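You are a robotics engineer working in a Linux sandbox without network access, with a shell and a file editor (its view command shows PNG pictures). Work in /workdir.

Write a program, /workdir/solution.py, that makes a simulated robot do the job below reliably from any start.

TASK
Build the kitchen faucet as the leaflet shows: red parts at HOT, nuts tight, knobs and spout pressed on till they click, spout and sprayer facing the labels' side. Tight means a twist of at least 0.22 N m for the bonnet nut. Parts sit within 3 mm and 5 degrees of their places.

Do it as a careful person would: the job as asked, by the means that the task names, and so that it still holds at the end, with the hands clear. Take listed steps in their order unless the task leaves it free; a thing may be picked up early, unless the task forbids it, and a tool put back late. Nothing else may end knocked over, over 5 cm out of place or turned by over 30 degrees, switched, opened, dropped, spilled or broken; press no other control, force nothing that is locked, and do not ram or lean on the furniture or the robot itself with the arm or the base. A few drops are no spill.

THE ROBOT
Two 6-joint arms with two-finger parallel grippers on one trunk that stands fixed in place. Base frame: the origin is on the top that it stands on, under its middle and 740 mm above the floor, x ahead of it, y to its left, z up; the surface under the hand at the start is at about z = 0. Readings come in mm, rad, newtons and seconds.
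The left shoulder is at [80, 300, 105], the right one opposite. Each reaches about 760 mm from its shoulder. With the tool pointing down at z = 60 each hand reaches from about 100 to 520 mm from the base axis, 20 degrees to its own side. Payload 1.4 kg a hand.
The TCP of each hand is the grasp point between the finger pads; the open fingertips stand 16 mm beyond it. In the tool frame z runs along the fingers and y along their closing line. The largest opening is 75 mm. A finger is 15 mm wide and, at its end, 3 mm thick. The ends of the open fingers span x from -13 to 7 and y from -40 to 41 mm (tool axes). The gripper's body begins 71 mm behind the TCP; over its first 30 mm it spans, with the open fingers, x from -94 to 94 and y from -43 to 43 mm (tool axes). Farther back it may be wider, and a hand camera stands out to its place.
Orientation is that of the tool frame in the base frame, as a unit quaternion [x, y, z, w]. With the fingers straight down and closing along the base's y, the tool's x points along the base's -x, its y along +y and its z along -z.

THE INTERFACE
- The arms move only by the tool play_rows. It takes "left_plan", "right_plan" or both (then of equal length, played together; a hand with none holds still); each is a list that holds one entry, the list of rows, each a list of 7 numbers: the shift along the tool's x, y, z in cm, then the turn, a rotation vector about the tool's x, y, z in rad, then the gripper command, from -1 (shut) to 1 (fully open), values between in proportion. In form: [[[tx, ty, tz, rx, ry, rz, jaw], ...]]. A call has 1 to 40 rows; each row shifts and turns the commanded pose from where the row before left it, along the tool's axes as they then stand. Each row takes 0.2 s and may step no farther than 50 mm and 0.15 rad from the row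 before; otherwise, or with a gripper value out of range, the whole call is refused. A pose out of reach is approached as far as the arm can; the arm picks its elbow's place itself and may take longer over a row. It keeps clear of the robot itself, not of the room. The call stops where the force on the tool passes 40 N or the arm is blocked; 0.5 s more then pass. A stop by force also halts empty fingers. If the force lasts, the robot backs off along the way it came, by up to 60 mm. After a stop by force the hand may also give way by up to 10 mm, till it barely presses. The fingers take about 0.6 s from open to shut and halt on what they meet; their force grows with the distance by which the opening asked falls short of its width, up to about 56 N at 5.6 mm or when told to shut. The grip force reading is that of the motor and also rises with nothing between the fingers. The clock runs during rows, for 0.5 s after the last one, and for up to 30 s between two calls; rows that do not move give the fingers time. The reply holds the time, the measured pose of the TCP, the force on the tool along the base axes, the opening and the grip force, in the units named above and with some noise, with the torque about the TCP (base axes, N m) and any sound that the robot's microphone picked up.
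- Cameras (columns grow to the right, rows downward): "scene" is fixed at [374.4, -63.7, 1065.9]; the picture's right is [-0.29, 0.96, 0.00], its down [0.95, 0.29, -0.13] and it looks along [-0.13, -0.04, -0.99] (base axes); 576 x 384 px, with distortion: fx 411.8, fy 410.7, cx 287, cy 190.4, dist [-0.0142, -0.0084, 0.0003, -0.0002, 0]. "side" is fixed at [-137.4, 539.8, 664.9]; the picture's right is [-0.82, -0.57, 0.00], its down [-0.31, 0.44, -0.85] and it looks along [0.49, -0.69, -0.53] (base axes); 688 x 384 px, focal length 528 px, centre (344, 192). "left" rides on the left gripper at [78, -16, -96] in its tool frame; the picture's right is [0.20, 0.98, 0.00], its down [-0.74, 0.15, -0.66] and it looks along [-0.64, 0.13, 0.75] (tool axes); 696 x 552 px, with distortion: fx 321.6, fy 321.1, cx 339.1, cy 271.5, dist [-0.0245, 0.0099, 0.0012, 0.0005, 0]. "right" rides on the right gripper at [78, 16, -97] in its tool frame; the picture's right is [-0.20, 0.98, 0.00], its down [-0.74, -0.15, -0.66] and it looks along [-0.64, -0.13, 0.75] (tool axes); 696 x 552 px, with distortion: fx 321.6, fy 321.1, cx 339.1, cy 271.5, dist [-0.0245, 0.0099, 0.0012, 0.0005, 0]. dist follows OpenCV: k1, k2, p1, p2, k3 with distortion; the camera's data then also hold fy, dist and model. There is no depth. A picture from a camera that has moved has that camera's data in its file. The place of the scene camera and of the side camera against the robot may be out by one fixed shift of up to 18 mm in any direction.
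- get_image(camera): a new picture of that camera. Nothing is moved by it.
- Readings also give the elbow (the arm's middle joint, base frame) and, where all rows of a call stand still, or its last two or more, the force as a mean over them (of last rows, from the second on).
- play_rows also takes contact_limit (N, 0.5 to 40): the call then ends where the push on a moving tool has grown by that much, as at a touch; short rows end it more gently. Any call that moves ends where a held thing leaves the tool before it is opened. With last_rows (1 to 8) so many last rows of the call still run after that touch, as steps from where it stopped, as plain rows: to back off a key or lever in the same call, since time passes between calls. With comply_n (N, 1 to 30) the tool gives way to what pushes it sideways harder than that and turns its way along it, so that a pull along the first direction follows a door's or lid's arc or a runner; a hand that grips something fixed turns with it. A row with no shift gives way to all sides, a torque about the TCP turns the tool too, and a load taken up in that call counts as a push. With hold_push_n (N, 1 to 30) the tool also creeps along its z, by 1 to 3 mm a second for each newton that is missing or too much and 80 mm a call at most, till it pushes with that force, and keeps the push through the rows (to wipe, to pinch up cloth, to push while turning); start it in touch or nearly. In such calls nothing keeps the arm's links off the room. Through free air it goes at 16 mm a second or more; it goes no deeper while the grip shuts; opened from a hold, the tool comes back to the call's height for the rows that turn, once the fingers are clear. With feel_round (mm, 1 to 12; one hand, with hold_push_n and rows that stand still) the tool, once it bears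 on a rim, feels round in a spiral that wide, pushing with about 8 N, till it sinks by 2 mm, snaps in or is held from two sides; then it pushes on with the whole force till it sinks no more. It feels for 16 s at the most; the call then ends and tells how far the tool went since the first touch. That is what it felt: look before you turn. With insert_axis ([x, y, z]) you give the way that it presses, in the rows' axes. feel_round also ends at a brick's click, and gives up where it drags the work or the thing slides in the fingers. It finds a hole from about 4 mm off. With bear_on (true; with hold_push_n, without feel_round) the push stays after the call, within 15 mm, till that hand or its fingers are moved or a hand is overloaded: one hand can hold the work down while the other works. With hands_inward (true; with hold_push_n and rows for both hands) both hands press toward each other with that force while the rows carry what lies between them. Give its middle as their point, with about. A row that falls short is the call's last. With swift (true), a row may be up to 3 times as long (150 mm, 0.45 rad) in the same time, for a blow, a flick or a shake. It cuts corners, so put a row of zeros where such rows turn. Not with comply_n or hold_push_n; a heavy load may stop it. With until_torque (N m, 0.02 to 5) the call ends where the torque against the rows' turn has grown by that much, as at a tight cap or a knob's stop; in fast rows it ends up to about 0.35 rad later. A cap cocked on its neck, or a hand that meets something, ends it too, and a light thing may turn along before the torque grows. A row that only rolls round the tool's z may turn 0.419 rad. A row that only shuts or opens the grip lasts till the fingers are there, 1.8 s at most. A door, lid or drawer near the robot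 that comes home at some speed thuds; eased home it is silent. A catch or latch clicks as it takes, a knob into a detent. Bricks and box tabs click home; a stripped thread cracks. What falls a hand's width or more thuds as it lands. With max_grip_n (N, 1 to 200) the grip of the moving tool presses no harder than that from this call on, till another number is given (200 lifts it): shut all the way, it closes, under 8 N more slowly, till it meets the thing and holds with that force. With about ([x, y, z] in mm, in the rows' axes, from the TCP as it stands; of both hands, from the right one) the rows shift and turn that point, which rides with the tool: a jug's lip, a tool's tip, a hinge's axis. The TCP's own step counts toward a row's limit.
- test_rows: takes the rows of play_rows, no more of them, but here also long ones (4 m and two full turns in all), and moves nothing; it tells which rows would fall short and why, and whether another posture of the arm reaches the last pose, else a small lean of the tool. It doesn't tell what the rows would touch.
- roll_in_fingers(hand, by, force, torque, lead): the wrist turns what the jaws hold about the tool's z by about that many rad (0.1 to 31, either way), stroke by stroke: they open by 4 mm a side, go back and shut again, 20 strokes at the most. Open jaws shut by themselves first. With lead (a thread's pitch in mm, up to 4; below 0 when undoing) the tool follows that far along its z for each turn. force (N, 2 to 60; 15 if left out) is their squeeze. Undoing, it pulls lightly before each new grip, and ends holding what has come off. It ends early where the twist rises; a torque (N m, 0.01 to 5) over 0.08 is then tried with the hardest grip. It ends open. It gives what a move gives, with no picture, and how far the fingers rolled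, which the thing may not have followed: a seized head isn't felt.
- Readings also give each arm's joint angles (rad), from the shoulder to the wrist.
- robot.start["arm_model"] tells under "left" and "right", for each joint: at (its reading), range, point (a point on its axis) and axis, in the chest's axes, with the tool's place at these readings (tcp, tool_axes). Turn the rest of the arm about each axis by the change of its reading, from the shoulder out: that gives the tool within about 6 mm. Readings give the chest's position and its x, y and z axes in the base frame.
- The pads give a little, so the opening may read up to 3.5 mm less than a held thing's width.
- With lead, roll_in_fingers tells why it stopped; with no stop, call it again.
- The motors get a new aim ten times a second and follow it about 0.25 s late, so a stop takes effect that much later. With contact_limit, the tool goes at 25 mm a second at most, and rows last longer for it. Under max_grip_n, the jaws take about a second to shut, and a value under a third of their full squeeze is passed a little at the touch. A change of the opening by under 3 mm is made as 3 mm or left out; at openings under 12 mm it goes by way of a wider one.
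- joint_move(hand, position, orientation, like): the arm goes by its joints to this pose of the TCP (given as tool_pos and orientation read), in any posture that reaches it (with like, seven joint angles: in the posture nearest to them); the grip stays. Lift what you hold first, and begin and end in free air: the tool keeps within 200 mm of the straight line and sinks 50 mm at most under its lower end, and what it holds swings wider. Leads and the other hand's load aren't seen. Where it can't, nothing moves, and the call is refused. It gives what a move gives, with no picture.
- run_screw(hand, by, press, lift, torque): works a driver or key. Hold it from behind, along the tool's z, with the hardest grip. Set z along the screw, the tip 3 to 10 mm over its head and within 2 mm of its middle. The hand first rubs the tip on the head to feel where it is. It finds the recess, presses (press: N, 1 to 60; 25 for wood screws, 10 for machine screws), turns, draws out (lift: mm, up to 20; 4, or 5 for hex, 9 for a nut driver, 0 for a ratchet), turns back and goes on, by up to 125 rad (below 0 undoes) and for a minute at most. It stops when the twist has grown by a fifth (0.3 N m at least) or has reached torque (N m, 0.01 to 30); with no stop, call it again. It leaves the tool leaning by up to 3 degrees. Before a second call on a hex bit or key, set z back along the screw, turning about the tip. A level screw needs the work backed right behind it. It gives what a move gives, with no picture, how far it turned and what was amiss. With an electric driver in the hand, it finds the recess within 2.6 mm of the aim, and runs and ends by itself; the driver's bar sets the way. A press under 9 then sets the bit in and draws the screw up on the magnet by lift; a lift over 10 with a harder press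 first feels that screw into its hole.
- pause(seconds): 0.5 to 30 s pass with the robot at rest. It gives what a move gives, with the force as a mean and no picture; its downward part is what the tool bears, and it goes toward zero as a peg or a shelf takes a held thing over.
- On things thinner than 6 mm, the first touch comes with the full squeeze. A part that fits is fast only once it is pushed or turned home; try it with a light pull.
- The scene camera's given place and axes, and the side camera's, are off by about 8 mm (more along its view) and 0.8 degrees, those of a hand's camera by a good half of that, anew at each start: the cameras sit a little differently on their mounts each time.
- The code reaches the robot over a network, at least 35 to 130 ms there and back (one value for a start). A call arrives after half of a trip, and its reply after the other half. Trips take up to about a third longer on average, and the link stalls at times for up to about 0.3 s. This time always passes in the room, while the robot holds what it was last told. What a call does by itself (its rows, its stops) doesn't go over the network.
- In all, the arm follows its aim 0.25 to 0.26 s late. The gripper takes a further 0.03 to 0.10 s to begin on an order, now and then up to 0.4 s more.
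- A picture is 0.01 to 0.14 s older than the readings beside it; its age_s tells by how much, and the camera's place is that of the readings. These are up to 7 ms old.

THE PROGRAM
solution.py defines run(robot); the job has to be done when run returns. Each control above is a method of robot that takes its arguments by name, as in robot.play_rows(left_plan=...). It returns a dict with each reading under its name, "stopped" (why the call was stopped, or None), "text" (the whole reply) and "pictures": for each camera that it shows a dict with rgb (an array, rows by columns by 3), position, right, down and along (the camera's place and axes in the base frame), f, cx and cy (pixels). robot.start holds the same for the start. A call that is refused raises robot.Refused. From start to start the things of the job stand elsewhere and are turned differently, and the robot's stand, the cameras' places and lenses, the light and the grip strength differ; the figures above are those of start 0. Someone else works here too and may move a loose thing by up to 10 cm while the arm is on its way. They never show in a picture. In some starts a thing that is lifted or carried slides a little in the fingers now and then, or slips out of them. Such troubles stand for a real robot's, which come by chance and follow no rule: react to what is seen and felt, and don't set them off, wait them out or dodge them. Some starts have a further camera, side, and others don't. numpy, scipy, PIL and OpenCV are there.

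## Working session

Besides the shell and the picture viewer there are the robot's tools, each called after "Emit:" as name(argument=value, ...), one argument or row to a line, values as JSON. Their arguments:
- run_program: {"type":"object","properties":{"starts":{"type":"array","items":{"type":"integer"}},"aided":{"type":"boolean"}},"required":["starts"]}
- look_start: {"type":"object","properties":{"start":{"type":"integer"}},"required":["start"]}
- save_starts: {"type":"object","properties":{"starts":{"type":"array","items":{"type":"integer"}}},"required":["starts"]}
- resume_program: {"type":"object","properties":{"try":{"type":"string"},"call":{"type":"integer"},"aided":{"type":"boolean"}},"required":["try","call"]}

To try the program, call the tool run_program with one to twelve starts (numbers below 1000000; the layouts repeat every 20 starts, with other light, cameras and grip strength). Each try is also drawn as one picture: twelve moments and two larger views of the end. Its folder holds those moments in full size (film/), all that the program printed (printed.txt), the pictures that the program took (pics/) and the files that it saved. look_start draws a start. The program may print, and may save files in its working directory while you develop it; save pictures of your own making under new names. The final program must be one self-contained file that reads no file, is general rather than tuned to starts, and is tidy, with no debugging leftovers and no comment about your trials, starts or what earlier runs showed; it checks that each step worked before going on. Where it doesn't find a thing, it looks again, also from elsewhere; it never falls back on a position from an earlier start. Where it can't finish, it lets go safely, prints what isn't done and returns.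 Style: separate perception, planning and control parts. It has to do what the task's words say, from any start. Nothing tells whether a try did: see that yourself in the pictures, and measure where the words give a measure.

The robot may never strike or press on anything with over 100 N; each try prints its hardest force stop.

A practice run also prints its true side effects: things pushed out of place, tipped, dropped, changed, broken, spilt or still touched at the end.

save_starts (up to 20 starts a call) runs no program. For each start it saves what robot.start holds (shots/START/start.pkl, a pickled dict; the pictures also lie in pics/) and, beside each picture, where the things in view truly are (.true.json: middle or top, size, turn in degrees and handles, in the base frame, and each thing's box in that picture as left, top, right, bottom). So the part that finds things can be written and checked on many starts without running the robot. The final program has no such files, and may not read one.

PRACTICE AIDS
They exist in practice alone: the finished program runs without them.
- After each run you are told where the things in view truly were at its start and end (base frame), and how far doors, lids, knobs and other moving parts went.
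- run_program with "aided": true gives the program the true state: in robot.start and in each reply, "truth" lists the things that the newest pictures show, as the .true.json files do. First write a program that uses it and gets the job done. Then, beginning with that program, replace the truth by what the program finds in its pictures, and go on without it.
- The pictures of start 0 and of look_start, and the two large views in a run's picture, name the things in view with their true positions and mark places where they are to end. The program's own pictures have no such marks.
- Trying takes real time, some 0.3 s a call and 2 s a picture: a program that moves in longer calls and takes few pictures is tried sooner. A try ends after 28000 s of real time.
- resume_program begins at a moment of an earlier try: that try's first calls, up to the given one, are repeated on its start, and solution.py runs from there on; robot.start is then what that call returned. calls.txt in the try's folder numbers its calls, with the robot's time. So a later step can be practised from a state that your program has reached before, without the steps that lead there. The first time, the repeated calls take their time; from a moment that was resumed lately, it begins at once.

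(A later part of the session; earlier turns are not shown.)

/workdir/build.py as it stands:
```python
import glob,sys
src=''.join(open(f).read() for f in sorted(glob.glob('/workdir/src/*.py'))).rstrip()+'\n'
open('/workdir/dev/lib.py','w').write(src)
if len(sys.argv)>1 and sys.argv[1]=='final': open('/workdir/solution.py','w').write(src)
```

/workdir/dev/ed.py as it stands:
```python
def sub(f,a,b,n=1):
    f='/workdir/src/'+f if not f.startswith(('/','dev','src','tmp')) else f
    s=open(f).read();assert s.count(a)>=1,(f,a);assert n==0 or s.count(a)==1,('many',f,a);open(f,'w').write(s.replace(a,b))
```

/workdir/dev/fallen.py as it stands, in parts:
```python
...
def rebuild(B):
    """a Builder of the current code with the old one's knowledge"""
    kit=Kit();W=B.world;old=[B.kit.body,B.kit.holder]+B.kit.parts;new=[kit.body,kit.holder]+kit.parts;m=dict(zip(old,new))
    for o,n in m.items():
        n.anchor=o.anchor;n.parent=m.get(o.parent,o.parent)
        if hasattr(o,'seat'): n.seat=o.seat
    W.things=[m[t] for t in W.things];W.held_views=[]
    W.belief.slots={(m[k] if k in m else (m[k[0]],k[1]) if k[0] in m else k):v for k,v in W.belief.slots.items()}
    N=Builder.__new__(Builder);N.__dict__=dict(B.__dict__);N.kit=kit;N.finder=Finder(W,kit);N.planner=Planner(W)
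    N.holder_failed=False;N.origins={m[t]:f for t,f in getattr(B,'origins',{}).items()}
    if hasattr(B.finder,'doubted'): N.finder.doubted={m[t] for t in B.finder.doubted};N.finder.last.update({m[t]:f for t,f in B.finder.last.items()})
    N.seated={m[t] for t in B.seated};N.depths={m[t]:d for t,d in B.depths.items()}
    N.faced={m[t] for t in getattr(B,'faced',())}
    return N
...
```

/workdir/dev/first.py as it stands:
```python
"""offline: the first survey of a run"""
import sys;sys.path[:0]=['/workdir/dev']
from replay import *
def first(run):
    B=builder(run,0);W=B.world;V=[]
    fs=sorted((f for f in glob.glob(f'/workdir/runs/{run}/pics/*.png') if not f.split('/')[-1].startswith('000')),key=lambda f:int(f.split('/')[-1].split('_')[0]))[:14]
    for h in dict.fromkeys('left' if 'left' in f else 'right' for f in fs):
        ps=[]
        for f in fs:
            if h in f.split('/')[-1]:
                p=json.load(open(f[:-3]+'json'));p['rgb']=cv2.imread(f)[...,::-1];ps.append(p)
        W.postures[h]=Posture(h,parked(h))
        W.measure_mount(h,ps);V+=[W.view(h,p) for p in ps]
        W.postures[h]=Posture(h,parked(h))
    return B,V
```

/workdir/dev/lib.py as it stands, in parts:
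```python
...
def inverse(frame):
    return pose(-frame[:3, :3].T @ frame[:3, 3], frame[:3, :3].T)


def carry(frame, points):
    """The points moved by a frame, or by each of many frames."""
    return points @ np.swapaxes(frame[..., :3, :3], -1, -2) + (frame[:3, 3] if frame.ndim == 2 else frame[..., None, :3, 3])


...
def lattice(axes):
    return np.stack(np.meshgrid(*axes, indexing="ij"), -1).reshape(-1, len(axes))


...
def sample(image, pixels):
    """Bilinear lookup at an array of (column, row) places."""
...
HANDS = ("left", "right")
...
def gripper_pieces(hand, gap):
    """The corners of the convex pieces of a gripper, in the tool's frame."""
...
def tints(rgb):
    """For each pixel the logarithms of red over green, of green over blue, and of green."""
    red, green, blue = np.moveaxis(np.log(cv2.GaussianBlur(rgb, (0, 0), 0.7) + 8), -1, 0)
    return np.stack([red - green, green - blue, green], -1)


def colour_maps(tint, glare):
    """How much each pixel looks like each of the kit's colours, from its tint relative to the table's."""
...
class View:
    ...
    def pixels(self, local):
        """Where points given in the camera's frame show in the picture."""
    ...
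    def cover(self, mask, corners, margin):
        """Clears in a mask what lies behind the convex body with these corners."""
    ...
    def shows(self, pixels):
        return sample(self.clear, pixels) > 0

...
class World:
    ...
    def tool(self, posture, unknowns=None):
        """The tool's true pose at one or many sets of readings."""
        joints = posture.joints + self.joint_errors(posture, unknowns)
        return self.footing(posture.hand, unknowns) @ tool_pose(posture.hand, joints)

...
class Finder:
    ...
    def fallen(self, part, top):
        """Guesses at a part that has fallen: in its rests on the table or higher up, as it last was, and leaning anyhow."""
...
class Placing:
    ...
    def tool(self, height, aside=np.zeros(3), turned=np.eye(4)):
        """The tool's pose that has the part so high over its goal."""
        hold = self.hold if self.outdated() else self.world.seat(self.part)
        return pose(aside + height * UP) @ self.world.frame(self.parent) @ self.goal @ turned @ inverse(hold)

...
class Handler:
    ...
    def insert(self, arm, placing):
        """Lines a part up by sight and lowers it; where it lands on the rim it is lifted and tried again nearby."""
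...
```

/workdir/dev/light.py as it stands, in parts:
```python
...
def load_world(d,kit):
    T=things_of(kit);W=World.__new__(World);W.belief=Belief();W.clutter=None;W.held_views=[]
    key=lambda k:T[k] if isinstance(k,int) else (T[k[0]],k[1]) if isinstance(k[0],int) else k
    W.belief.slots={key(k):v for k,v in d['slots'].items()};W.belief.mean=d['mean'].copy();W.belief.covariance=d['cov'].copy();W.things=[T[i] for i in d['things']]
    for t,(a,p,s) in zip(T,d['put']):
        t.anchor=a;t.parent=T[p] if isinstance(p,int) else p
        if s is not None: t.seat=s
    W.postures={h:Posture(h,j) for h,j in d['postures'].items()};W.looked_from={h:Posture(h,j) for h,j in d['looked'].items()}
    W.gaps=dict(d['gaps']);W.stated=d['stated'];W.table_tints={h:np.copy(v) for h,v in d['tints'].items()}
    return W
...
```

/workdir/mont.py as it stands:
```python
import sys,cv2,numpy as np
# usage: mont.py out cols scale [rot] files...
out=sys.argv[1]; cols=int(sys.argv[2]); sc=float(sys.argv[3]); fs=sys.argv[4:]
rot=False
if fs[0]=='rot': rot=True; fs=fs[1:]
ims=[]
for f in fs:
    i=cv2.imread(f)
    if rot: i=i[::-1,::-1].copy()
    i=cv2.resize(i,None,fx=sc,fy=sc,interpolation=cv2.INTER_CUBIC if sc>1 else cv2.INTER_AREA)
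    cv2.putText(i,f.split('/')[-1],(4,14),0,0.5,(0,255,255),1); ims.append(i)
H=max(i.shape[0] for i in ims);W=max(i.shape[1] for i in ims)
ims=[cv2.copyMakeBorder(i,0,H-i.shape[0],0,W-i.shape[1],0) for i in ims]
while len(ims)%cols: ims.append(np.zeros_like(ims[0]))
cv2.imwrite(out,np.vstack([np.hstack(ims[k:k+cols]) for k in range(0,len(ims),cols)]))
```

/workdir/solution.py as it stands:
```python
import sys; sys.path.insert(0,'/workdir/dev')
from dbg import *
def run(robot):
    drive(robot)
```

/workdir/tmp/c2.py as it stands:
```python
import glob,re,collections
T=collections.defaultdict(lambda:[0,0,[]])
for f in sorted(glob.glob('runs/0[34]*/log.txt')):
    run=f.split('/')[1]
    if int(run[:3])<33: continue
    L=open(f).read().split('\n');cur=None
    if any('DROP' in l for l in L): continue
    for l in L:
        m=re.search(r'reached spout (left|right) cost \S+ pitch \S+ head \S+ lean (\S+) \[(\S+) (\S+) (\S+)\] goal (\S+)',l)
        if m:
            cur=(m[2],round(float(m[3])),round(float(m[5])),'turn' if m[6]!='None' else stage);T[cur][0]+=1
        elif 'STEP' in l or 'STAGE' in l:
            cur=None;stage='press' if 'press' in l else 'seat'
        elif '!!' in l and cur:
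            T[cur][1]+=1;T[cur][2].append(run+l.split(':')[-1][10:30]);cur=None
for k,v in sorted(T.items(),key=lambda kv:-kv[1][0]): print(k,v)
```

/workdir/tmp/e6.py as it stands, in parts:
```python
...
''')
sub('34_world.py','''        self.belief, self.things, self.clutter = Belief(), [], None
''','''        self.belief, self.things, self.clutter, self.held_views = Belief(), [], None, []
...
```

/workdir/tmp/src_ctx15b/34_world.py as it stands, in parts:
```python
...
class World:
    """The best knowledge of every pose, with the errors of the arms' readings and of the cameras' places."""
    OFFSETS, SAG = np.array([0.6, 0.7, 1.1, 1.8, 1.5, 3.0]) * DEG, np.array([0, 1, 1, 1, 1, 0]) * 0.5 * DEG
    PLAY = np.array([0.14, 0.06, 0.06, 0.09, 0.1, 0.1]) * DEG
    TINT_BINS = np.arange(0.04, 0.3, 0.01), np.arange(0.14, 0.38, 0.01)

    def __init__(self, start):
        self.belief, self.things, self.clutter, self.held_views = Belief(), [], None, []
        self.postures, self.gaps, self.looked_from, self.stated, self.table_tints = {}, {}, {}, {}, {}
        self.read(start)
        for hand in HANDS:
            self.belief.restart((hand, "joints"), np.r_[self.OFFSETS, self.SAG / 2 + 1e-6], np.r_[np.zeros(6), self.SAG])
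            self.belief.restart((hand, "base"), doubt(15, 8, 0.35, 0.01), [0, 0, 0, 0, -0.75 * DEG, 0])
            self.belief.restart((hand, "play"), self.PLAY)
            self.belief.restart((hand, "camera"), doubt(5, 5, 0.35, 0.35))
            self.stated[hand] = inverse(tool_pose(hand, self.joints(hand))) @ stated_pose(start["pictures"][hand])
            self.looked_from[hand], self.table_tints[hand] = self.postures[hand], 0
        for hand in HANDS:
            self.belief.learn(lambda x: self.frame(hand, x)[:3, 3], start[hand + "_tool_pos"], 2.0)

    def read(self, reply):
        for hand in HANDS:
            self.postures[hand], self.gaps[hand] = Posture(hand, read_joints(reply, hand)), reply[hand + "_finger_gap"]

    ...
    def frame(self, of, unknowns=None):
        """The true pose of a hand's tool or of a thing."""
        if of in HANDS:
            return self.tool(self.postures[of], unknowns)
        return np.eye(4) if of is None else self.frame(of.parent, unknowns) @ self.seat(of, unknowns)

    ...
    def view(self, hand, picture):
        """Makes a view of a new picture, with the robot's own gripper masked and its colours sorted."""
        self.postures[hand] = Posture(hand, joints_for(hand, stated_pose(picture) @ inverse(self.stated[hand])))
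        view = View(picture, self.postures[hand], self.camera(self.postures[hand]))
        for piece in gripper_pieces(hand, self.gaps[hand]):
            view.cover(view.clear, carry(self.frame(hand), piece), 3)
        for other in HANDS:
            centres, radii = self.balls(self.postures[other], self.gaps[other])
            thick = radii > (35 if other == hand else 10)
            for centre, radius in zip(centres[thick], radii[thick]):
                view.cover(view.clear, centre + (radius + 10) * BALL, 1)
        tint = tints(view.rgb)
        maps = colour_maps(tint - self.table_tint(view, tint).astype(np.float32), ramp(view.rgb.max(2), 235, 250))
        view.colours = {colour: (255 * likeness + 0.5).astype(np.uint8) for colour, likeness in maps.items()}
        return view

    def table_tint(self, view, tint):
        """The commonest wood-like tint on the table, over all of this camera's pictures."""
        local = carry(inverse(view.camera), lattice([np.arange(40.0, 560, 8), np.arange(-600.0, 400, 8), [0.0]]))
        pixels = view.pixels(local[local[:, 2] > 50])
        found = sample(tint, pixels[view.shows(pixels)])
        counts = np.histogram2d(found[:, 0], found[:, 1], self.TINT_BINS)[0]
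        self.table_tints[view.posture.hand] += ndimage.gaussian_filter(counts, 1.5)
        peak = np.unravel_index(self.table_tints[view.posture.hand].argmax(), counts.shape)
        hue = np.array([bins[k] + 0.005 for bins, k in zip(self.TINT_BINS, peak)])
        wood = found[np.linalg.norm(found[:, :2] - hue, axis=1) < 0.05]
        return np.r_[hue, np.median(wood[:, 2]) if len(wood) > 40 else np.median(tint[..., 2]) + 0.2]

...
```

```bash
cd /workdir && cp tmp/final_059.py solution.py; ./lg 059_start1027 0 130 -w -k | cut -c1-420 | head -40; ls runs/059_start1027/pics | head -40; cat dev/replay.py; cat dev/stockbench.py
```

```text
0 STEP 0 deck plate
33 find holder 0.0 4s
33 find side sprayer 0.0 12s
33 find spout 0.0 3s
33 find deck plate 0.0 6s
33 find spout ring 0.0 6s
33 stock body [375.2 -294.5] -0 | red knob [355.0 -40.8] -0 | blue knob [491.4 -56.9] -0 | bonnet nut [108.6 -96.2] -0 | bonnet nut [265.8 -1.6] 0 | red cartridge [431.5 -297.4] 148 | blue cartridge [162.0 53.7] 17
33 MISSING ['holder', 'deck plate', 'spout ring', 'spout', 'side sprayer']
65 find holder 0.0 2s
65 find side sprayer 0.0 9s
65 find spout 0.0 4s
65 find deck plate 0.0 3s
65 find spout ring 0.0 3s
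65 stock body [375.3 -294.8] -0 | red knob [355.0 -40.6] -0 | blue knob [491.5 -56.7] -0 | bonnet nut [108.7 -96.2] 0 | bonnet nut [265.9 -1.7] 0 | red cartridge [431.4 -297.6] 148 | blue cartridge [162.2 53.4] 17
65 MISSING ['holder', 'deck plate', 'spout ring', 'spout', 'side sprayer']
65 !! deck plate: the deck plate is not to be seen
102 find holder 0.0 3s
102 find side sprayer 0.0 7s
102 find spout 0.0 2s
102 find deck plate 0.0 12s
102 find spout ring 0.0 3s
102 stock body [375.1 -294.8] -0 | red knob [355.0 -40.6] -0 | blue knob [491.5 -56.8] -0 | bonnet nut [108.6 -96.2] -0 | bonnet nut [265.8 -1.6] 0 | red cartridge [431.4 -297.6] 147 | blue cartridge [161.9 53.3] 17
102 MISSING ['holder', 'deck plate', 'spout ring', 'spout', 'side sprayer']
105 find deck plate 0.0 11s
109 find deck plate 0.0 13s
115 find deck plate 0.0 10s
121 find deck plate 0.0 10s
126 find deck plate 0.0 10s
126 !! deck plate: how the deck plate lies is not clear
000_left.json
000_left.png
000_right.json
000_right.png
000_scene.json
000_scene.png
000_side.json
000_side.png
005_left.json
005_left.png
008_left.json
008_left.png
010_left.json
010_left.png
012_left.json
012_left.png
015_left.json
015_left.png
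017_left.json
017_left.png
022_right.json
022_right.png
025_right.json
025_right.png
027_right.json
027_right.png
031_right.json
031_right.png
033_right.json
033_right.png
035_right.json
035_right.png
038_right.json
038_right.png
040_right.json
040_right.png
046_left.json
046_left.png
049_left.json
049_left.png
"""offline: a checkpoint's Builder with the survey pictures taken between two calls"""
import sys;sys.path[:0]=['/workdir/dev','/workdir/tmp']
from fallen import *
import json,pp
def builder(run,ck): return rebuild(pickle.load(open(f'/workdir/runs/{run}/ck{ck:02d}.pkl','rb'))[2])
def views_of(B,run,a,b):
    W=B.world;V=[]
    for f in dict.fromkeys(pp.pic(run,n) for n in range(a,b+1)):
        if f==pp.pic(run,a-1): continue
        p=json.load(open(f[:-3]+'json'));p['rgb']=cv2.imread(f)[...,::-1];h='left' if 'left' in f else 'right'
        for g in HANDS: W.postures[g]=Posture(g,parked(g));W.gaps[g]=75.
        V.append(W.view(h,p))
    for g in HANDS: W.postures[g]=Posture(g,parked(g))
    return V
def show(B,t):
    W=B.world
    return f'{t.name} {np.round(W.middle(t))} tilt {tilt(W.frame(t))/DEG:.0f}' if t in W.things else t.name+' none'
"""offline: take_stock on the first surveys of runs, against the truth"""
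import sys;sys.path[:0]=['/workdir/dev']
from first import *
def truth_of(run):
    T={}
    for s in (0,20,40):
        for f in glob.glob(f"/workdir/shots/{int(run.split('start')[1])%20+s}/pics/*.true.json"):
            for t in json.load(open(f))['things']: T[t['name'].replace('parts ',''),tuple(t['centre'])]=t
    return T
ALL=[r for r in dict((r.split('start')[1],r) for r in sorted(f.split('/')[3] for f in glob.glob('/workdir/runs/*/ck00.pkl')) if r>'030' and r[:3]!='035').values()]
def wrong(W,t,T):
    F=W.frame(t);c=carry(F,t.shape.middle)
    tr=min((v for (n,_),v in T.items() if n==t.name),key=lambda v:np.linalg.norm(v['centre']-c))
    yaw=wrap(heading(F)-(tr['yaw']+(0 if t.name=='holder' else 90))*DEG,t.symmetry)/DEG if t.symmetry else 0
    return np.linalg.norm((tr['centre']-c)[:2]),yaw
if __name__=='__main__':
    runs=sys.argv[1:]
    if runs[0].isdigit(): runs=ALL[int(runs[0])::int(runs[1])]
    for run in runs:
        t0=time.time()
        try: B,V=first(run)
        except Exception as e: print(run,'ERR',repr(e),flush=True);continue
        W,K,F,T=B.world,B.kit,B.finder,truth_of(run);M=__import__('collections').defaultdict(float);BAD={}
        find=F.find
        def f(t,v): M[t]=find(t,v);return M[t]
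        F.find=f;F.map_clutter=lambda v:None
        adv=Trial.advance;last={}
        def advance(s):
            adv(s)
            if s.thing is not K.body and s.fits: s.adopt();last[s]=(s.merit(),len(s.fits)>=min(3,len(s.views)),wrong(W,s.thing,T))
        Trial.advance=advance;F.take_stock(V);Trial.advance=adv
        out=[]
        for t in [K.holder,K.spout,K.sprayer,K.plate,K.ring,*K.cartridges,*K.nuts,*K.knobs]:
            bad=max([m for s,(m,full,(d,y)) in last.items() if s.thing is t and full and d>12],default=0)
            if t not in W.things: out.append(f'{t.name} MISSING');continue
            d,y=wrong(W,t,T);y=0 if t in K.cartridges else y
            if t in (K.holder,K.spout,K.sprayer) or d>6 or M[t]<.45 or bad>M[t]-.1: out.append(f"{t.name.replace('side ','')} {M[t]:.2f}/{bad:.2f} {d:.0f}mm {y:.0f}d"+' WRONG'*int(d>9 or abs(y)>20))
        print(run,'%.0fs'%(time.time()-t0),' | '.join(out),flush=True)
```

```bash
cd /workdir && cat dev/first.py; cd runs/059_start1027/pics && python3 /workdir/mont.py /workdir/tmp/a.png 4 0.6 005_left.png 008_left.png 022_right.png 025_right.png 027_right.png 031_right.png 033_right.png 035_right.png
```

```text
"""offline: the first survey of a run"""
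import sys;sys.path[:0]=['/workdir/dev']
from replay import *
def first(run):
    B=builder(run,0);W=B.world;V=[]
    fs=sorted((f for f in glob.glob(f'/workdir/runs/{run}/pics/*.png') if not f.split('/')[-1].startswith('000')),key=lambda f:int(f.split('/')[-1].split('_')[0]))[:14]
    for h in dict.fromkeys('left' if 'left' in f else 'right' for f in fs):
        ps=[]
        for f in fs:
            if h in f.split('/')[-1]:
                p=json.load(open(f[:-3]+'json'));p['rgb']=cv2.imread(f)[...,::-1];ps.append(p)
        W.postures[h]=Posture(h,parked(h))
        W.measure_mount(h,ps);V+=[W.view(h,p) for p in ps]
        W.postures[h]=Posture(h,parked(h))
    return B,V
```

View /workdir/tmp/a.png

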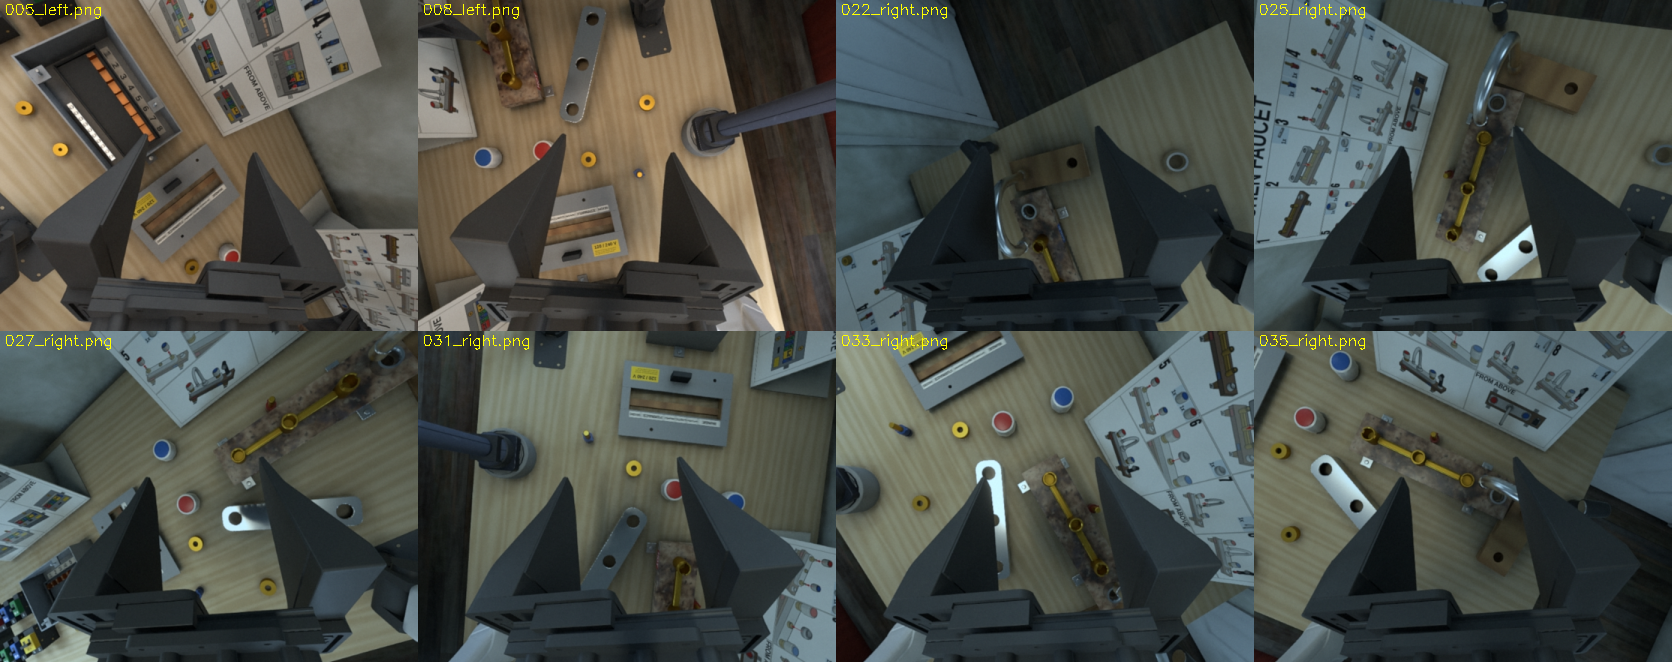

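```bash
cd /workdir && ls shots | wc -l; ls shots/0 shots/0/pics; cat > tmp/c1.py <<'E'
import sys;sys.path[:0]=['/workdir/dev']
from first import *
def stats(W,V):
    out=[]
    for h in HANDS:
        F=[];G=[]
        for v in V:
            if v.posture.hand!=h: continue
            tint=tints(v.rgb)
            local=carry(inverse(v.camera),lattice([np.arange(40.,560,8),np.arange(-600.,400,8),[0.]]));px=v.pixels(local[local[:,2]>50]);F.append(sample(tint,px[v.shows(px)]))
            m=np.ones_like(v.clear)
            for piece in gripper_pieces(h,75): v.cover(m,carry(W.tool(v.posture),piece),1)
            m=cv2.erode(1-m,np.ones((15,15)))>0
            G.append(np.median(tint[m],0))
        F=np.vstack(F);b=np.arange(-.3,.6,.01);c=ndimage.gaussian_filter(np.histogram2d(F[:,0],F[:,1],(b,b))[0],1.5)
        pk=np.argwhere((c==ndimage.maximum_filter(c,7))&(c>c.max()*.06));pk=sorted(pk,key=lambda p:-c[tuple(p)])
        out.append(f"{h[0]} fing {np.round(np.mean(G,0),2)} sd {np.round(np.std(G,0)[:2],3)} "+' '.join('(%.2f %.2f %.2f)'%(b[i]+.005,b[j]+.005,c[i,j]/c.max()) for i,j in pk[:3]))
    return out
if __name__=='__main__':
  for run in sorted(glob.glob('runs/05[5789]_*'))[int(sys.argv[1])::2]:
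    B,V=first(run[5:])
    for s in stats(B.world,V): print(run[-4:],s,flush=True)
E
python3 tmp/c1.py 0 > tmp/c0.txt & python3 tmp/c1.py 1 > tmp/c1.txt; wait; cat tmp/c0.txt tmp/c1.txt
```

```text
60
shots/0:
pics
start.pkl

shots/0/pics:
000_left.json
000_left.png
000_left.true.json
000_right.json
000_right.png
000_right.true.json
000_scene.json
000_scene.png
000_scene.true.json
000_side.json
000_side.png
000_side.true.json
t604 l fing [0.14 0.1  4.06] sd [0.01 0.02] (0.26 0.32 1.00) (0.13 0.10 0.17)
t604 r fing [0.05 0.07 3.89] sd [0.01 0.01] (0.19 0.28 1.00) (0.08 0.12 0.16)
t819 l fing [0.1  0.09 4.05] sd [0.02 0.03] (0.24 0.34 1.00) (0.11 0.11 0.29)
t819 r fing [-0.03 -0.    3.82] sd [0.02 0.02] (0.14 0.25 1.00) (-0.01 0.01 0.25)
t910 l fing [0.02 0.04 4.  ] sd [0.01 0.02] (0.16 0.27 1.00) (0.03 0.05 0.30)
t910 r fing [0.   0.03 3.79] sd [0.01 0.01] (0.15 0.26 1.00) (0.03 0.06 0.31)
1000 l fing [0.04 0.04 4.15] sd [0.01 0.03] (0.18 0.28 1.00) (0.05 0.05 0.27)
1000 r fing [0.05 0.01 3.76] sd [0.01 0.01] (0.18 0.24 1.00) (0.05 0.02 0.13)
1003 l fing [0.06 0.08 3.88] sd [0.   0.01] (0.20 0.31 1.00) (0.06 0.09 0.22)
1003 r fing [-0.09 -0.04  3.87] sd [0.03 0.03] (0.09 0.24 1.00) (-0.03 0.02 0.38) (-0.11 -0.02 0.16)
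1006 l fing [0.05 0.09 3.97] sd [0.01 0.02] (0.19 0.32 1.00) (0.06 0.10 0.25)
1006 r fing [0.05 0.04 3.84] sd [0.02 0.01] (0.19 0.27 1.00) (0.07 0.07 0.23)
1002 l fing [0.11 0.06 4.05] sd [0.01 0.01] (0.23 0.27 1.00) (0.10 0.05 0.21)
1002 r fing [0.08 0.08 3.71] sd [0.01 0.01] (0.21 0.28 1.00) (0.10 0.09 0.17)
1011 l fing [0.08 0.02 4.02] sd [0.   0.02] (0.20 0.24 1.00) (0.07 0.02 0.12) (0.11 0.10 0.07)
1011 r fing [0.06 0.04 3.81] sd [0.01 0.01] (0.18 0.22 1.00) (0.09 0.09 0.18)
1013 l fing [ 0.03 -0.02  4.06] sd [0.   0.01] (0.16 0.20 1.00) (0.03 -0.02 0.32)
1013 r fing [ 0.04 -0.01  3.81] sd [0.01 0.01] (0.17 0.22 1.00) (0.05 0.01 0.32)
1010 l fing [0.07 0.03 4.03] sd [0.02 0.03] (0.22 0.28 1.00) (0.09 0.06 0.32)
1010 r fing [ 0.04 -0.02  3.65] sd [0.02 0.02] (0.20 0.22 1.00) (0.07 0.03 0.29)
1018 l fing [0.09 0.11 3.8 ] sd [0.   0.01] (0.20 0.32 1.00) (0.08 0.10 0.20)
1018 r fing [0.03 0.08 3.8 ] sd [0.01 0.01] (0.15 0.29 1.00) (0.04 0.10 0.14)
1029 l fing [0.09 0.07 3.89] sd [0.   0.01] (0.21 0.28 1.00) (0.08 0.07 0.22)
1029 r fing [0.09 0.11 3.65] sd [0.01 0.01] (0.22 0.30 1.00) (0.09 0.10 0.32)
t655 l fing [0.07 0.04 4.03] sd [0.   0.01] (0.21 0.28 1.00) (0.08 0.05 0.17) (-0.03 -0.02 0.06)
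t655 r fing [0.01 0.03 3.92] sd [0.02 0.02] (0.19 0.29 1.00) (0.05 0.06 0.27) (-0.03 0.01 0.10)
t908 l fing [0.1  0.07 3.93] sd [0.01 0.02] (0.24 0.29 1.00) (0.10 0.07 0.09)
t908 r fing [0.08 0.09 3.65] sd [0.01 0.01] (0.24 0.30 1.00) (0.09 0.14 0.13)
t914 l fing [0.08 0.05 4.  ] sd [0.01 0.02] (0.21 0.28 1.00) (0.08 0.05 0.21)
t914 r fing [-0.02  0.01  3.7 ] sd [0.02 0.01] (0.13 0.24 1.00) (0.01 0.04 0.13)
1001 l fing [0.02 0.07 4.1 ] sd [0.02 0.03] (0.17 0.30 1.00) (0.04 0.08 0.26)
1001 r fing [0.08 0.12 3.71] sd [0.02 0.01] (0.22 0.33 1.00) (0.11 0.18 0.09) (0.10 0.11 0.08)
1005 l fing [0.1  0.06 4.17] sd [0.01 0.02] (0.23 0.28 1.00) (0.10 0.06 0.20) (0.12 0.12 0.15)
1005 r fing [0.08 0.07 3.68] sd [0.01 0.01] (0.21 0.26 1.00) (0.10 0.11 0.13)
1007 l fing [0.09 0.1  4.15] sd [0.01 0.02] (0.22 0.32 1.00) (0.09 0.09 0.47)
1007 r fing [0.09 0.09 3.75] sd [0.01 0.01] (0.21 0.30 1.00) (0.08 0.07 0.12) (0.12 0.15 0.10)
1009 l fing [0.08 0.05 4.14] sd [0.01 0.01] (0.21 0.26 1.00) (0.08 0.05 0.18)
1009 r fing [0.04 0.02 3.72] sd [0.01 0.01] (0.18 0.22 1.00) (0.07 0.05 0.27)
1012 l fing [0.04 0.06 4.04] sd [0.01 0.02] (0.17 0.28 1.00) (0.04 0.09 0.10)
1012 r fing [0.1  0.11 3.75] sd [0.01 0.01] (0.23 0.30 1.00) (0.13 0.17 0.14)
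1016 l fing [0.06 0.04 3.92] sd [0.01 0.02] (0.19 0.27 1.00) (0.06 0.05 0.19)
1016 r fing [0.05 0.05 3.68] sd [0.02 0.01] (0.19 0.28 1.00) (0.07 0.08 0.12) (0.02 0.02 0.09)
1017 l fing [0.09 0.11 3.9 ] sd [0.01 0.02] (0.22 0.32 1.00) (0.09 0.11 0.19)
1017 r fing [0.06 0.12 3.73] sd [0.01 0.01] (0.21 0.32 1.00) (0.09 0.16 0.19)
1027 l fing [0.01 0.01 4.26] sd [0.03 0.04] (0.17 0.28 1.00) (0.04 0.05 0.41)
1027 r fing [-0.19 -0.07  3.79] sd [0.02 0.01] (-0.02 0.17 1.00) (-0.15 -0.04 0.17)
1033 l fing [0.06 0.01 4.13] sd [0.01 0.02] (0.18 0.23 1.00) (0.06 0.01 0.28)
1033 r fing [0.08 0.03 3.76] sd [0.   0.01] (0.19 0.23 1.00) (0.09 0.05 0.26)
```

```bash
cd /workdir && cat > tmp/e2.py <<'E'
import sys;sys.path.insert(0,'dev')
from ed import sub
sub('34_world.py','''    TINT_BINS = np.arange(0.04, 0.3, 0.01), np.arange(0.14, 0.38, 0.01)
''','''    HUES, WOOD_HUE = np.arange(-0.5, 0.9, 0.01), np.array([0.14, 0.23])
''')
sub('34_world.py','''            view.cover(view.clear, carry(self.frame(hand), piece), 3)
        for other in HANDS:''','''            view.cover(view.clear, carry(self.frame(hand), piece), 3)
        tint = tints(view.rgb)
        grey = np.median(tint[view.clear == 0, :2], 0)
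        for other in HANDS:''')
sub('34_world.py','''        tint = tints(view.rgb)
        maps = colour_maps(tint - self.table_tint(view, tint).astype''','''        maps = colour_maps(tint - self.table_tint(view, tint, grey).astype''')
sub('34_world.py','''    def table_tint(self, view, tint):
        """The commonest wood-like tint on the table, over all of this camera's pictures."""''','''    def table_tint(self, view, tint, grey):
        """The commonest tint on the table, over all of this camera's pictures, that looks like wood beside the grey gripper."""''')
sub('34_world.py','''        counts = np.histogram2d(found[:, 0], found[:, 1], self.TINT_BINS)[0]
        self.table_tints[view.posture.hand] += ndimage.gaussian_filter(counts, 1.5)
        peak = np.unravel_index(self.table_tints[view.posture.hand].argmax(), counts.shape)
        hue = np.array([bins[k] + 0.005 for bins, k in zip(self.TINT_BINS, peak)])
''','''        counts, hues = np.histogram2d(found[:, 0], found[:, 1], self.HUES)[0], lattice([self.HUES[:-1] + 0.005] * 2)
        self.table_tints[view.posture.hand] += ndimage.gaussian_filter(counts, 1.5).ravel()
        hue = hues[np.argmax(self.table_tints[view.posture.hand] * (np.linalg.norm(hues - grey - self.WOOD_HUE, axis=1) < 0.13))]
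''')
E
python3 tmp/e2.py && python3 build.py && python3 - <<'E'
import re
s=open('/workdir/dev/light.py').read()
if 'np.size(v)' not in s:
    s=s.replace("W.table_tints={h:np.copy(v) for h,v in d['tints'].items()}","W.table_tints={h:np.copy(v) if np.size(v)>2000 else 0 for h,v in d['tints'].items()}")
    open('/workdir/dev/light.py','w').write(s)
s=open('/workdir/dev/fallen.py').read()
if 'table_tints' not in s:
    s=s.replace("W.things=[m[t] for t in W.things];","W.table_tints={h:v if np.size(v)>2000 else 0 for h,v in W.table_tints.items()};W.things=[m[t] for t in W.things];")
    open('/workdir/dev/fallen.py','w').write(s)
E
python3 dev/stockbench.py 059_start1027 059_start1033 & python3 dev/stockbench.py 057_start1003 057_start1007; wait; ./lg 059_start1033 0 700 e | head -20
```

```text
059_start1027 36s holder 0.74/0.33 1mm -0d | spout 0.70/0.00 2mm -0d | sprayer 0.67/0.00 1mm -1d
057_start1003 37s holder 0.74/0.34 2mm -0d | spout 0.73/0.00 2mm 0d | sprayer 0.64/0.00 1mm -0d
059_start1033 37s holder 0.90/0.34 0mm -0d | spout 0.74/0.38 1mm -0d | sprayer 0.72/0.00 0mm -1d
057_start1007 36s holder 0.86/0.35 3mm -1d | spout 0.81/0.38 2mm -1d | sprayer 0.61/0.00 4mm -4d
0 STEP 0 deck plate
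60 STEP 1 red cartridge
91 STEP 2 blue cartridge
142 STEP 3 bonnet nut
251 STEP 4 bonnet nut
276 tight r [17, 26, 25, 7, 4] spout@10
278 tight r [3] spout@11
354 STEP 5 red knob
354 tight r [0, 32] spout@0
392 >> heard: snap
399 STEP 6 blue knob
439 >> heard: snap
446 STEP 7 spout ring
474 STEP 8 spout
522 >> heard: snap
530 STEP 9 side sprayer
625 STEP 10 spout
630 STEP 11 side sprayer
```

Emit:
save_starts(
  starts=[2000,2001,2002,2003,2004,2005,2006,2007,2008,2009,2010,2011,2012,2013,2014,2015,2016,2017,2018,2019],
)

```text
shots/2000: start.pkl, pics/000_scene.true.json, pics/000_right.true.json, pics/000_left.true.json, pics/000_side.true.json
shots/2001: start.pkl, pics/000_scene.true.json, pics/000_right.true.json, pics/000_left.true.json, pics/000_side.true.json
shots/2002: start.pkl, pics/000_scene.true.json, pics/000_right.true.json, pics/000_left.true.json, pics/000_side.true.json
shots/2003: start.pkl, pics/000_scene.true.json, pics/000_right.true.json, pics/000_left.true.json, pics/000_side.true.json
shots/2004: start.pkl, pics/000_scene.true.json, pics/000_right.true.json, pics/000_left.true.json, pics/000_side.true.json
shots/2005: start.pkl, pics/000_scene.true.json, pics/000_right.true.json, pics/000_left.true.json, pics/000_side.true.json
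shots/2006: start.pkl, pics/000_scene.true.json, pics/000_right.true.json, pics/000_left.true.json, pics/000_side.true.json
shots/2007: start.pkl, pics/000_scene.true.json, pics/000_right.true.json, pics/000_left.true.json, pics/000_side.true.json
shots/2008: start.pkl, pics/000_scene.true.json, pics/000_right.true.json, pics/000_left.true.json, pics/000_side.true.json
shots/2009: start.pkl, pics/000_scene.true.json, pics/000_right.true.json, pics/000_left.true.json, pics/000_side.true.json
shots/2010: start.pkl, pics/000_scene.true.json, pics/000_right.true.json, pics/000_left.true.json, pics/000_side.true.json
shots/2011: start.pkl, pics/000_scene.true.json, pics/000_right.true.json, pics/000_left.true.json, pics/000_side.true.json
shots/2012: start.pkl, pics/000_scene.true.json, pics/000_right.true.json, pics/000_left.true.json, pics/000_side.true.json
shots/2013: start.pkl, pics/000_scene.true.json, pics/000_right.true.json, pics/000_left.true.json, pics/000_side.true.json
shots/2014: start.pkl, pics/000_scene.true.json, pics/000_right.true.json, pics/000_left.true.json, pics/000_side.true.json
shots/2015: start.pkl, pics/000_scene.true.json, pics/000_right.true.json, pics/000_left.true.json, pics/000_side.true.json
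shots/2016: start.pkl, pics/000_scene.true.json, pics/000_right.true.json, pics/000_left.true.json, pics/000_side.true.json
shots/2017: start.pkl, pics/000_scene.true.json, pics/000_right.true.json, pics/000_left.true.json, pics/000_side.true.json
shots/2018: start.pkl, pics/000_scene.true.json, pics/000_right.true.json, pics/000_left.true.json, pics/000_side.true.json
shots/2019: start.pkl, pics/000_scene.true.json, pics/000_right.true.json, pics/000_left.true.json, pics/000_side.true.json
```

Emit:
save_starts(
  starts=[2020,2021,2022,2023,2024,2025,2026,2027,2028,2029,2030,2031,2032,2033,2034,2035,2036,2037,2038,2039],
)

```text
shots/2020: start.pkl, pics/000_scene.true.json, pics/000_right.true.json, pics/000_left.true.json, pics/000_side.true.json
shots/2021: start.pkl, pics/000_scene.true.json, pics/000_right.true.json, pics/000_left.true.json, pics/000_side.true.json
shots/2022: start.pkl, pics/000_scene.true.json, pics/000_right.true.json, pics/000_left.true.json, pics/000_side.true.json
shots/2023: start.pkl, pics/000_scene.true.json, pics/000_right.true.json, pics/000_left.true.json, pics/000_side.true.json
shots/2024: start.pkl, pics/000_scene.true.json, pics/000_right.true.json, pics/000_left.true.json, pics/000_side.true.json
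shots/2025: start.pkl, pics/000_scene.true.json, pics/000_right.true.json, pics/000_left.true.json, pics/000_side.true.json
shots/2026: start.pkl, pics/000_scene.true.json, pics/000_right.true.json, pics/000_left.true.json, pics/000_side.true.json
shots/2027: start.pkl, pics/000_scene.true.json, pics/000_right.true.json, pics/000_left.true.json, pics/000_side.true.json
shots/2028: start.pkl, pics/000_scene.true.json, pics/000_right.true.json, pics/000_left.true.json, pics/000_side.true.json
shots/2029: start.pkl, pics/000_scene.true.json, pics/000_right.true.json, pics/000_left.true.json, pics/000_side.true.json
shots/2030: start.pkl, pics/000_scene.true.json, pics/000_right.true.json, pics/000_left.true.json, pics/000_side.true.json
shots/2031: start.pkl, pics/000_scene.true.json, pics/000_right.true.json, pics/000_left.true.json, pics/000_side.true.json
shots/2032: start.pkl, pics/000_scene.true.json, pics/000_right.true.json, pics/000_left.true.json, pics/000_side.true.json
shots/2033: start.pkl, pics/000_scene.true.json, pics/000_right.true.json, pics/000_left.true.json, pics/000_side.true.json
shots/2034: start.pkl, pics/000_scene.true.json, pics/000_right.true.json, pics/000_left.true.json, pics/000_side.true.json
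shots/2035: start.pkl, pics/000_scene.true.json, pics/000_right.true.json, pics/000_left.true.json, pics/000_side.true.json
shots/2036: start.pkl, pics/000_scene.true.json, pics/000_right.true.json, pics/000_left.true.json, pics/000_side.true.json
shots/2037: start.pkl, pics/000_scene.true.json, pics/000_right.true.json, pics/000_left.true.json, pics/000_side.true.json
shots/2038: start.pkl, pics/000_scene.true.json, pics/000_right.true.json, pics/000_left.true.json, pics/000_side.true.json
shots/2039: start.pkl, pics/000_scene.true.json, pics/000_right.true.json, pics/000_left.true.json, pics/000_side.true.json
```

Emit:
save_starts(
  starts=[2040,2041,2042,2043,2044,2045,2046,2047,2048,2049,2050,2051,2052,2053,2054,2055,2056,2057,2058,2059],
)

```text
shots/2040: start.pkl, pics/000_scene.true.json, pics/000_right.true.json, pics/000_left.true.json, pics/000_side.true.json
shots/2041: start.pkl, pics/000_scene.true.json, pics/000_right.true.json, pics/000_left.true.json, pics/000_side.true.json
shots/2042: start.pkl, pics/000_scene.true.json, pics/000_right.true.json, pics/000_left.true.json, pics/000_side.true.json
shots/2043: start.pkl, pics/000_scene.true.json, pics/000_right.true.json, pics/000_left.true.json, pics/000_side.true.json
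shots/2044: start.pkl, pics/000_scene.true.json, pics/000_right.true.json, pics/000_left.true.json, pics/000_side.true.json
shots/2045: start.pkl, pics/000_scene.true.json, pics/000_right.true.json, pics/000_left.true.json, pics/000_side.true.json
shots/2046: start.pkl, pics/000_scene.true.json, pics/000_right.true.json, pics/000_left.true.json, pics/000_side.true.json
shots/2047: start.pkl, pics/000_scene.true.json, pics/000_right.true.json, pics/000_left.true.json, pics/000_side.true.json
shots/2048: start.pkl, pics/000_scene.true.json, pics/000_right.true.json, pics/000_left.true.json, pics/000_side.true.json
shots/2049: start.pkl, pics/000_scene.true.json, pics/000_right.true.json, pics/000_left.true.json, pics/000_side.true.json
shots/2050: start.pkl, pics/000_scene.true.json, pics/000_right.true.json, pics/000_left.true.json, pics/000_side.true.json
shots/2051: start.pkl, pics/000_scene.true.json, pics/000_right.true.json, pics/000_left.true.json, pics/000_side.true.json
shots/2052: start.pkl, pics/000_scene.true.json, pics/000_right.true.json, pics/000_left.true.json, pics/000_side.true.json
shots/2053: start.pkl, pics/000_scene.true.json, pics/000_right.true.json, pics/000_left.true.json, pics/000_side.true.json
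shots/2054: start.pkl, pics/000_scene.true.json, pics/000_right.true.json, pics/000_left.true.json, pics/000_side.true.json
shots/2055: start.pkl, pics/000_scene.true.json, pics/000_right.true.json, pics/000_left.true.json, pics/000_side.true.json
shots/2056: start.pkl, pics/000_scene.true.json, pics/000_right.true.json, pics/000_left.true.json, pics/000_side.true.json
shots/2057: start.pkl, pics/000_scene.true.json, pics/000_right.true.json, pics/000_left.true.json, pics/000_side.true.json
shots/2058: start.pkl, pics/000_scene.true.json, pics/000_right.true.json, pics/000_left.true.json, pics/000_side.true.json
shots/2059: start.pkl, pics/000_scene.true.json, pics/000_right.true.json, pics/000_left.true.json, pics/000_side.true.json
```

Emit:
save_starts(
  starts=[2060,2061,2062,2063,2064,2065,2066,2067,2068,2069,2070,2071,2072,2073,2074,2075,2076,2077,2078,2079],
)

```text
shots/2060: start.pkl, pics/000_scene.true.json, pics/000_right.true.json, pics/000_left.true.json, pics/000_side.true.json
shots/2061: start.pkl, pics/000_scene.true.json, pics/000_right.true.json, pics/000_left.true.json, pics/000_side.true.json
shots/2062: start.pkl, pics/000_scene.true.json, pics/000_right.true.json, pics/000_left.true.json, pics/000_side.true.json
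shots/2063: start.pkl, pics/000_scene.true.json, pics/000_right.true.json, pics/000_left.true.json, pics/000_side.true.json
shots/2064: start.pkl, pics/000_scene.true.json, pics/000_right.true.json, pics/000_left.true.json, pics/000_side.true.json
shots/2065: start.pkl, pics/000_scene.true.json, pics/000_right.true.json, pics/000_left.true.json, pics/000_side.true.json
shots/2066: start.pkl, pics/000_scene.true.json, pics/000_right.true.json, pics/000_left.true.json, pics/000_side.true.json
shots/2067: start.pkl, pics/000_scene.true.json, pics/000_right.true.json, pics/000_left.true.json, pics/000_side.true.json
shots/2068: start.pkl, pics/000_scene.true.json, pics/000_right.true.json, pics/000_left.true.json, pics/000_side.true.json
shots/2069: start.pkl, pics/000_scene.true.json, pics/000_right.true.json, pics/000_left.true.json, pics/000_side.true.json
shots/2070: start.pkl, pics/000_scene.true.json, pics/000_right.true.json, pics/000_left.true.json, pics/000_side.true.json
shots/2071: start.pkl, pics/000_scene.true.json, pics/000_right.true.json, pics/000_left.true.json, pics/000_side.true.json
shots/2072: start.pkl, pics/000_scene.true.json, pics/000_right.true.json, pics/000_left.true.json, pics/000_side.true.json
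shots/2073: start.pkl, pics/000_scene.true.json, pics/000_right.true.json, pics/000_left.true.json, pics/000_side.true.json
shots/2074: start.pkl, pics/000_scene.true.json, pics/000_right.true.json, pics/000_left.true.json, pics/000_side.true.json
shots/2075: start.pkl, pics/000_scene.true.json, pics/000_right.true.json, pics/000_left.true.json, pics/000_side.true.json
shots/2076: start.pkl, pics/000_scene.true.json, pics/000_right.true.json, pics/000_left.true.json, pics/000_side.true.json
shots/2077: start.pkl, pics/000_scene.true.json, pics/000_right.true.json, pics/000_left.true.json, pics/000_side.true.json
shots/2078: start.pkl, pics/000_scene.true.json, pics/000_right.true.json, pics/000_left.true.json, pics/000_side.true.json
shots/2079: start.pkl, pics/000_scene.true.json, pics/000_right.true.json, pics/000_left.true.json, pics/000_side.true.json
```

Emit:
save_starts(
  starts=[2080,2081,2082,2083,2084,2085,2086,2087,2088,2089,2090,2091,2092,2093,2094,2095,2096,2097,2098,2099],
)

```text
shots/2080: start.pkl, pics/000_scene.true.json, pics/000_right.true.json, pics/000_left.true.json, pics/000_side.true.json
shots/2081: start.pkl, pics/000_scene.true.json, pics/000_right.true.json, pics/000_left.true.json, pics/000_side.true.json
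shots/2082: start.pkl, pics/000_scene.true.json, pics/000_right.true.json, pics/000_left.true.json, pics/000_side.true.json
shots/2083: start.pkl, pics/000_scene.true.json, pics/000_right.true.json, pics/000_left.true.json, pics/000_side.true.json
shots/2084: start.pkl, pics/000_scene.true.json, pics/000_right.true.json, pics/000_left.true.json, pics/000_side.true.json
shots/2085: start.pkl, pics/000_scene.true.json, pics/000_right.true.json, pics/000_left.true.json, pics/000_side.true.json
shots/2086: start.pkl, pics/000_scene.true.json, pics/000_right.true.json, pics/000_left.true.json, pics/000_side.true.json
shots/2087: start.pkl, pics/000_scene.true.json, pics/000_right.true.json, pics/000_left.true.json, pics/000_side.true.json
shots/2088: start.pkl, pics/000_scene.true.json, pics/000_right.true.json, pics/000_left.true.json, pics/000_side.true.json
shots/2089: start.pkl, pics/000_scene.true.json, pics/000_right.true.json, pics/000_left.true.json, pics/000_side.true.json
shots/2090: start.pkl, pics/000_scene.true.json, pics/000_right.true.json, pics/000_left.true.json, pics/000_side.true.json
shots/2091: start.pkl, pics/000_scene.true.json, pics/000_right.true.json, pics/000_left.true.json, pics/000_side.true.json
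shots/2092: start.pkl, pics/000_scene.true.json, pics/000_right.true.json, pics/000_left.true.json, pics/000_side.true.json
shots/2093: start.pkl, pics/000_scene.true.json, pics/000_right.true.json, pics/000_left.true.json, pics/000_side.true.json
shots/2094: start.pkl, pics/000_scene.true.json, pics/000_right.true.json, pics/000_left.true.json, pics/000_side.true.json
shots/2095: start.pkl, pics/000_scene.true.json, pics/000_right.true.json, pics/000_left.true.json, pics/000_side.true.json
shots/2096: start.pkl, pics/000_scene.true.json, pics/000_right.true.json, pics/000_left.true.json, pics/000_side.true.json
shots/2097: start.pkl, pics/000_scene.true.json, pics/000_right.true.json, pics/000_left.true.json, pics/000_side.true.json
shots/2098: start.pkl, pics/000_scene.true.json, pics/000_right.true.json, pics/000_left.true.json, pics/000_side.true.json
shots/2099: start.pkl, pics/000_scene.true.json, pics/000_right.true.json, pics/000_left.true.json, pics/000_side.true.json
```

Emit:
save_starts(
  starts=[2100,2101,2102,2103,2104,2105,2106,2107,2108,2109,2110,2111,2112,2113,2114,2115,2116,2117,2118,2119],
)

```text
shots/2100: start.pkl, pics/000_scene.true.json, pics/000_right.true.json, pics/000_left.true.json, pics/000_side.true.json
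shots/2101: start.pkl, pics/000_scene.true.json, pics/000_right.true.json, pics/000_left.true.json, pics/000_side.true.json
shots/2102: start.pkl, pics/000_scene.true.json, pics/000_right.true.json, pics/000_left.true.json, pics/000_side.true.json
shots/2103: start.pkl, pics/000_scene.true.json, pics/000_right.true.json, pics/000_left.true.json, pics/000_side.true.json
shots/2104: start.pkl, pics/000_scene.true.json, pics/000_right.true.json, pics/000_left.true.json, pics/000_side.true.json
shots/2105: start.pkl, pics/000_scene.true.json, pics/000_right.true.json, pics/000_left.true.json, pics/000_side.true.json
shots/2106: start.pkl, pics/000_scene.true.json, pics/000_right.true.json, pics/000_left.true.json, pics/000_side.true.json
shots/2107: start.pkl, pics/000_scene.true.json, pics/000_right.true.json, pics/000_left.true.json, pics/000_side.true.json
shots/2108: start.pkl, pics/000_scene.true.json, pics/000_right.true.json, pics/000_left.true.json, pics/000_side.true.json
shots/2109: start.pkl, pics/000_scene.true.json, pics/000_right.true.json, pics/000_left.true.json, pics/000_side.true.json
shots/2110: start.pkl, pics/000_scene.true.json, pics/000_right.true.json, pics/000_left.true.json, pics/000_side.true.json
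shots/2111: start.pkl, pics/000_scene.true.json, pics/000_right.true.json, pics/000_left.true.json, pics/000_side.true.json
shots/2112: start.pkl, pics/000_scene.true.json, pics/000_right.true.json, pics/000_left.true.json, pics/000_side.true.json
shots/2113: start.pkl, pics/000_scene.true.json, pics/000_right.true.json, pics/000_left.true.json, pics/000_side.true.json
shots/2114: start.pkl, pics/000_scene.true.json, pics/000_right.true.json, pics/000_left.true.json, pics/000_side.true.json
shots/2115: start.pkl, pics/000_scene.true.json, pics/000_right.true.json, pics/000_left.true.json, pics/000_side.true.json
shots/2116: start.pkl, pics/000_scene.true.json, pics/000_right.true.json, pics/000_left.true.json, pics/000_side.true.json
shots/2117: start.pkl, pics/000_scene.true.json, pics/000_right.true.json, pics/000_left.true.json, pics/000_side.true.json
shots/2118: start.pkl, pics/000_scene.true.json, pics/000_right.true.json, pics/000_left.true.json, pics/000_side.true.json
shots/2119: start.pkl, pics/000_scene.true.json, pics/000_right.true.json, pics/000_left.true.json, pics/000_side.true.json
```

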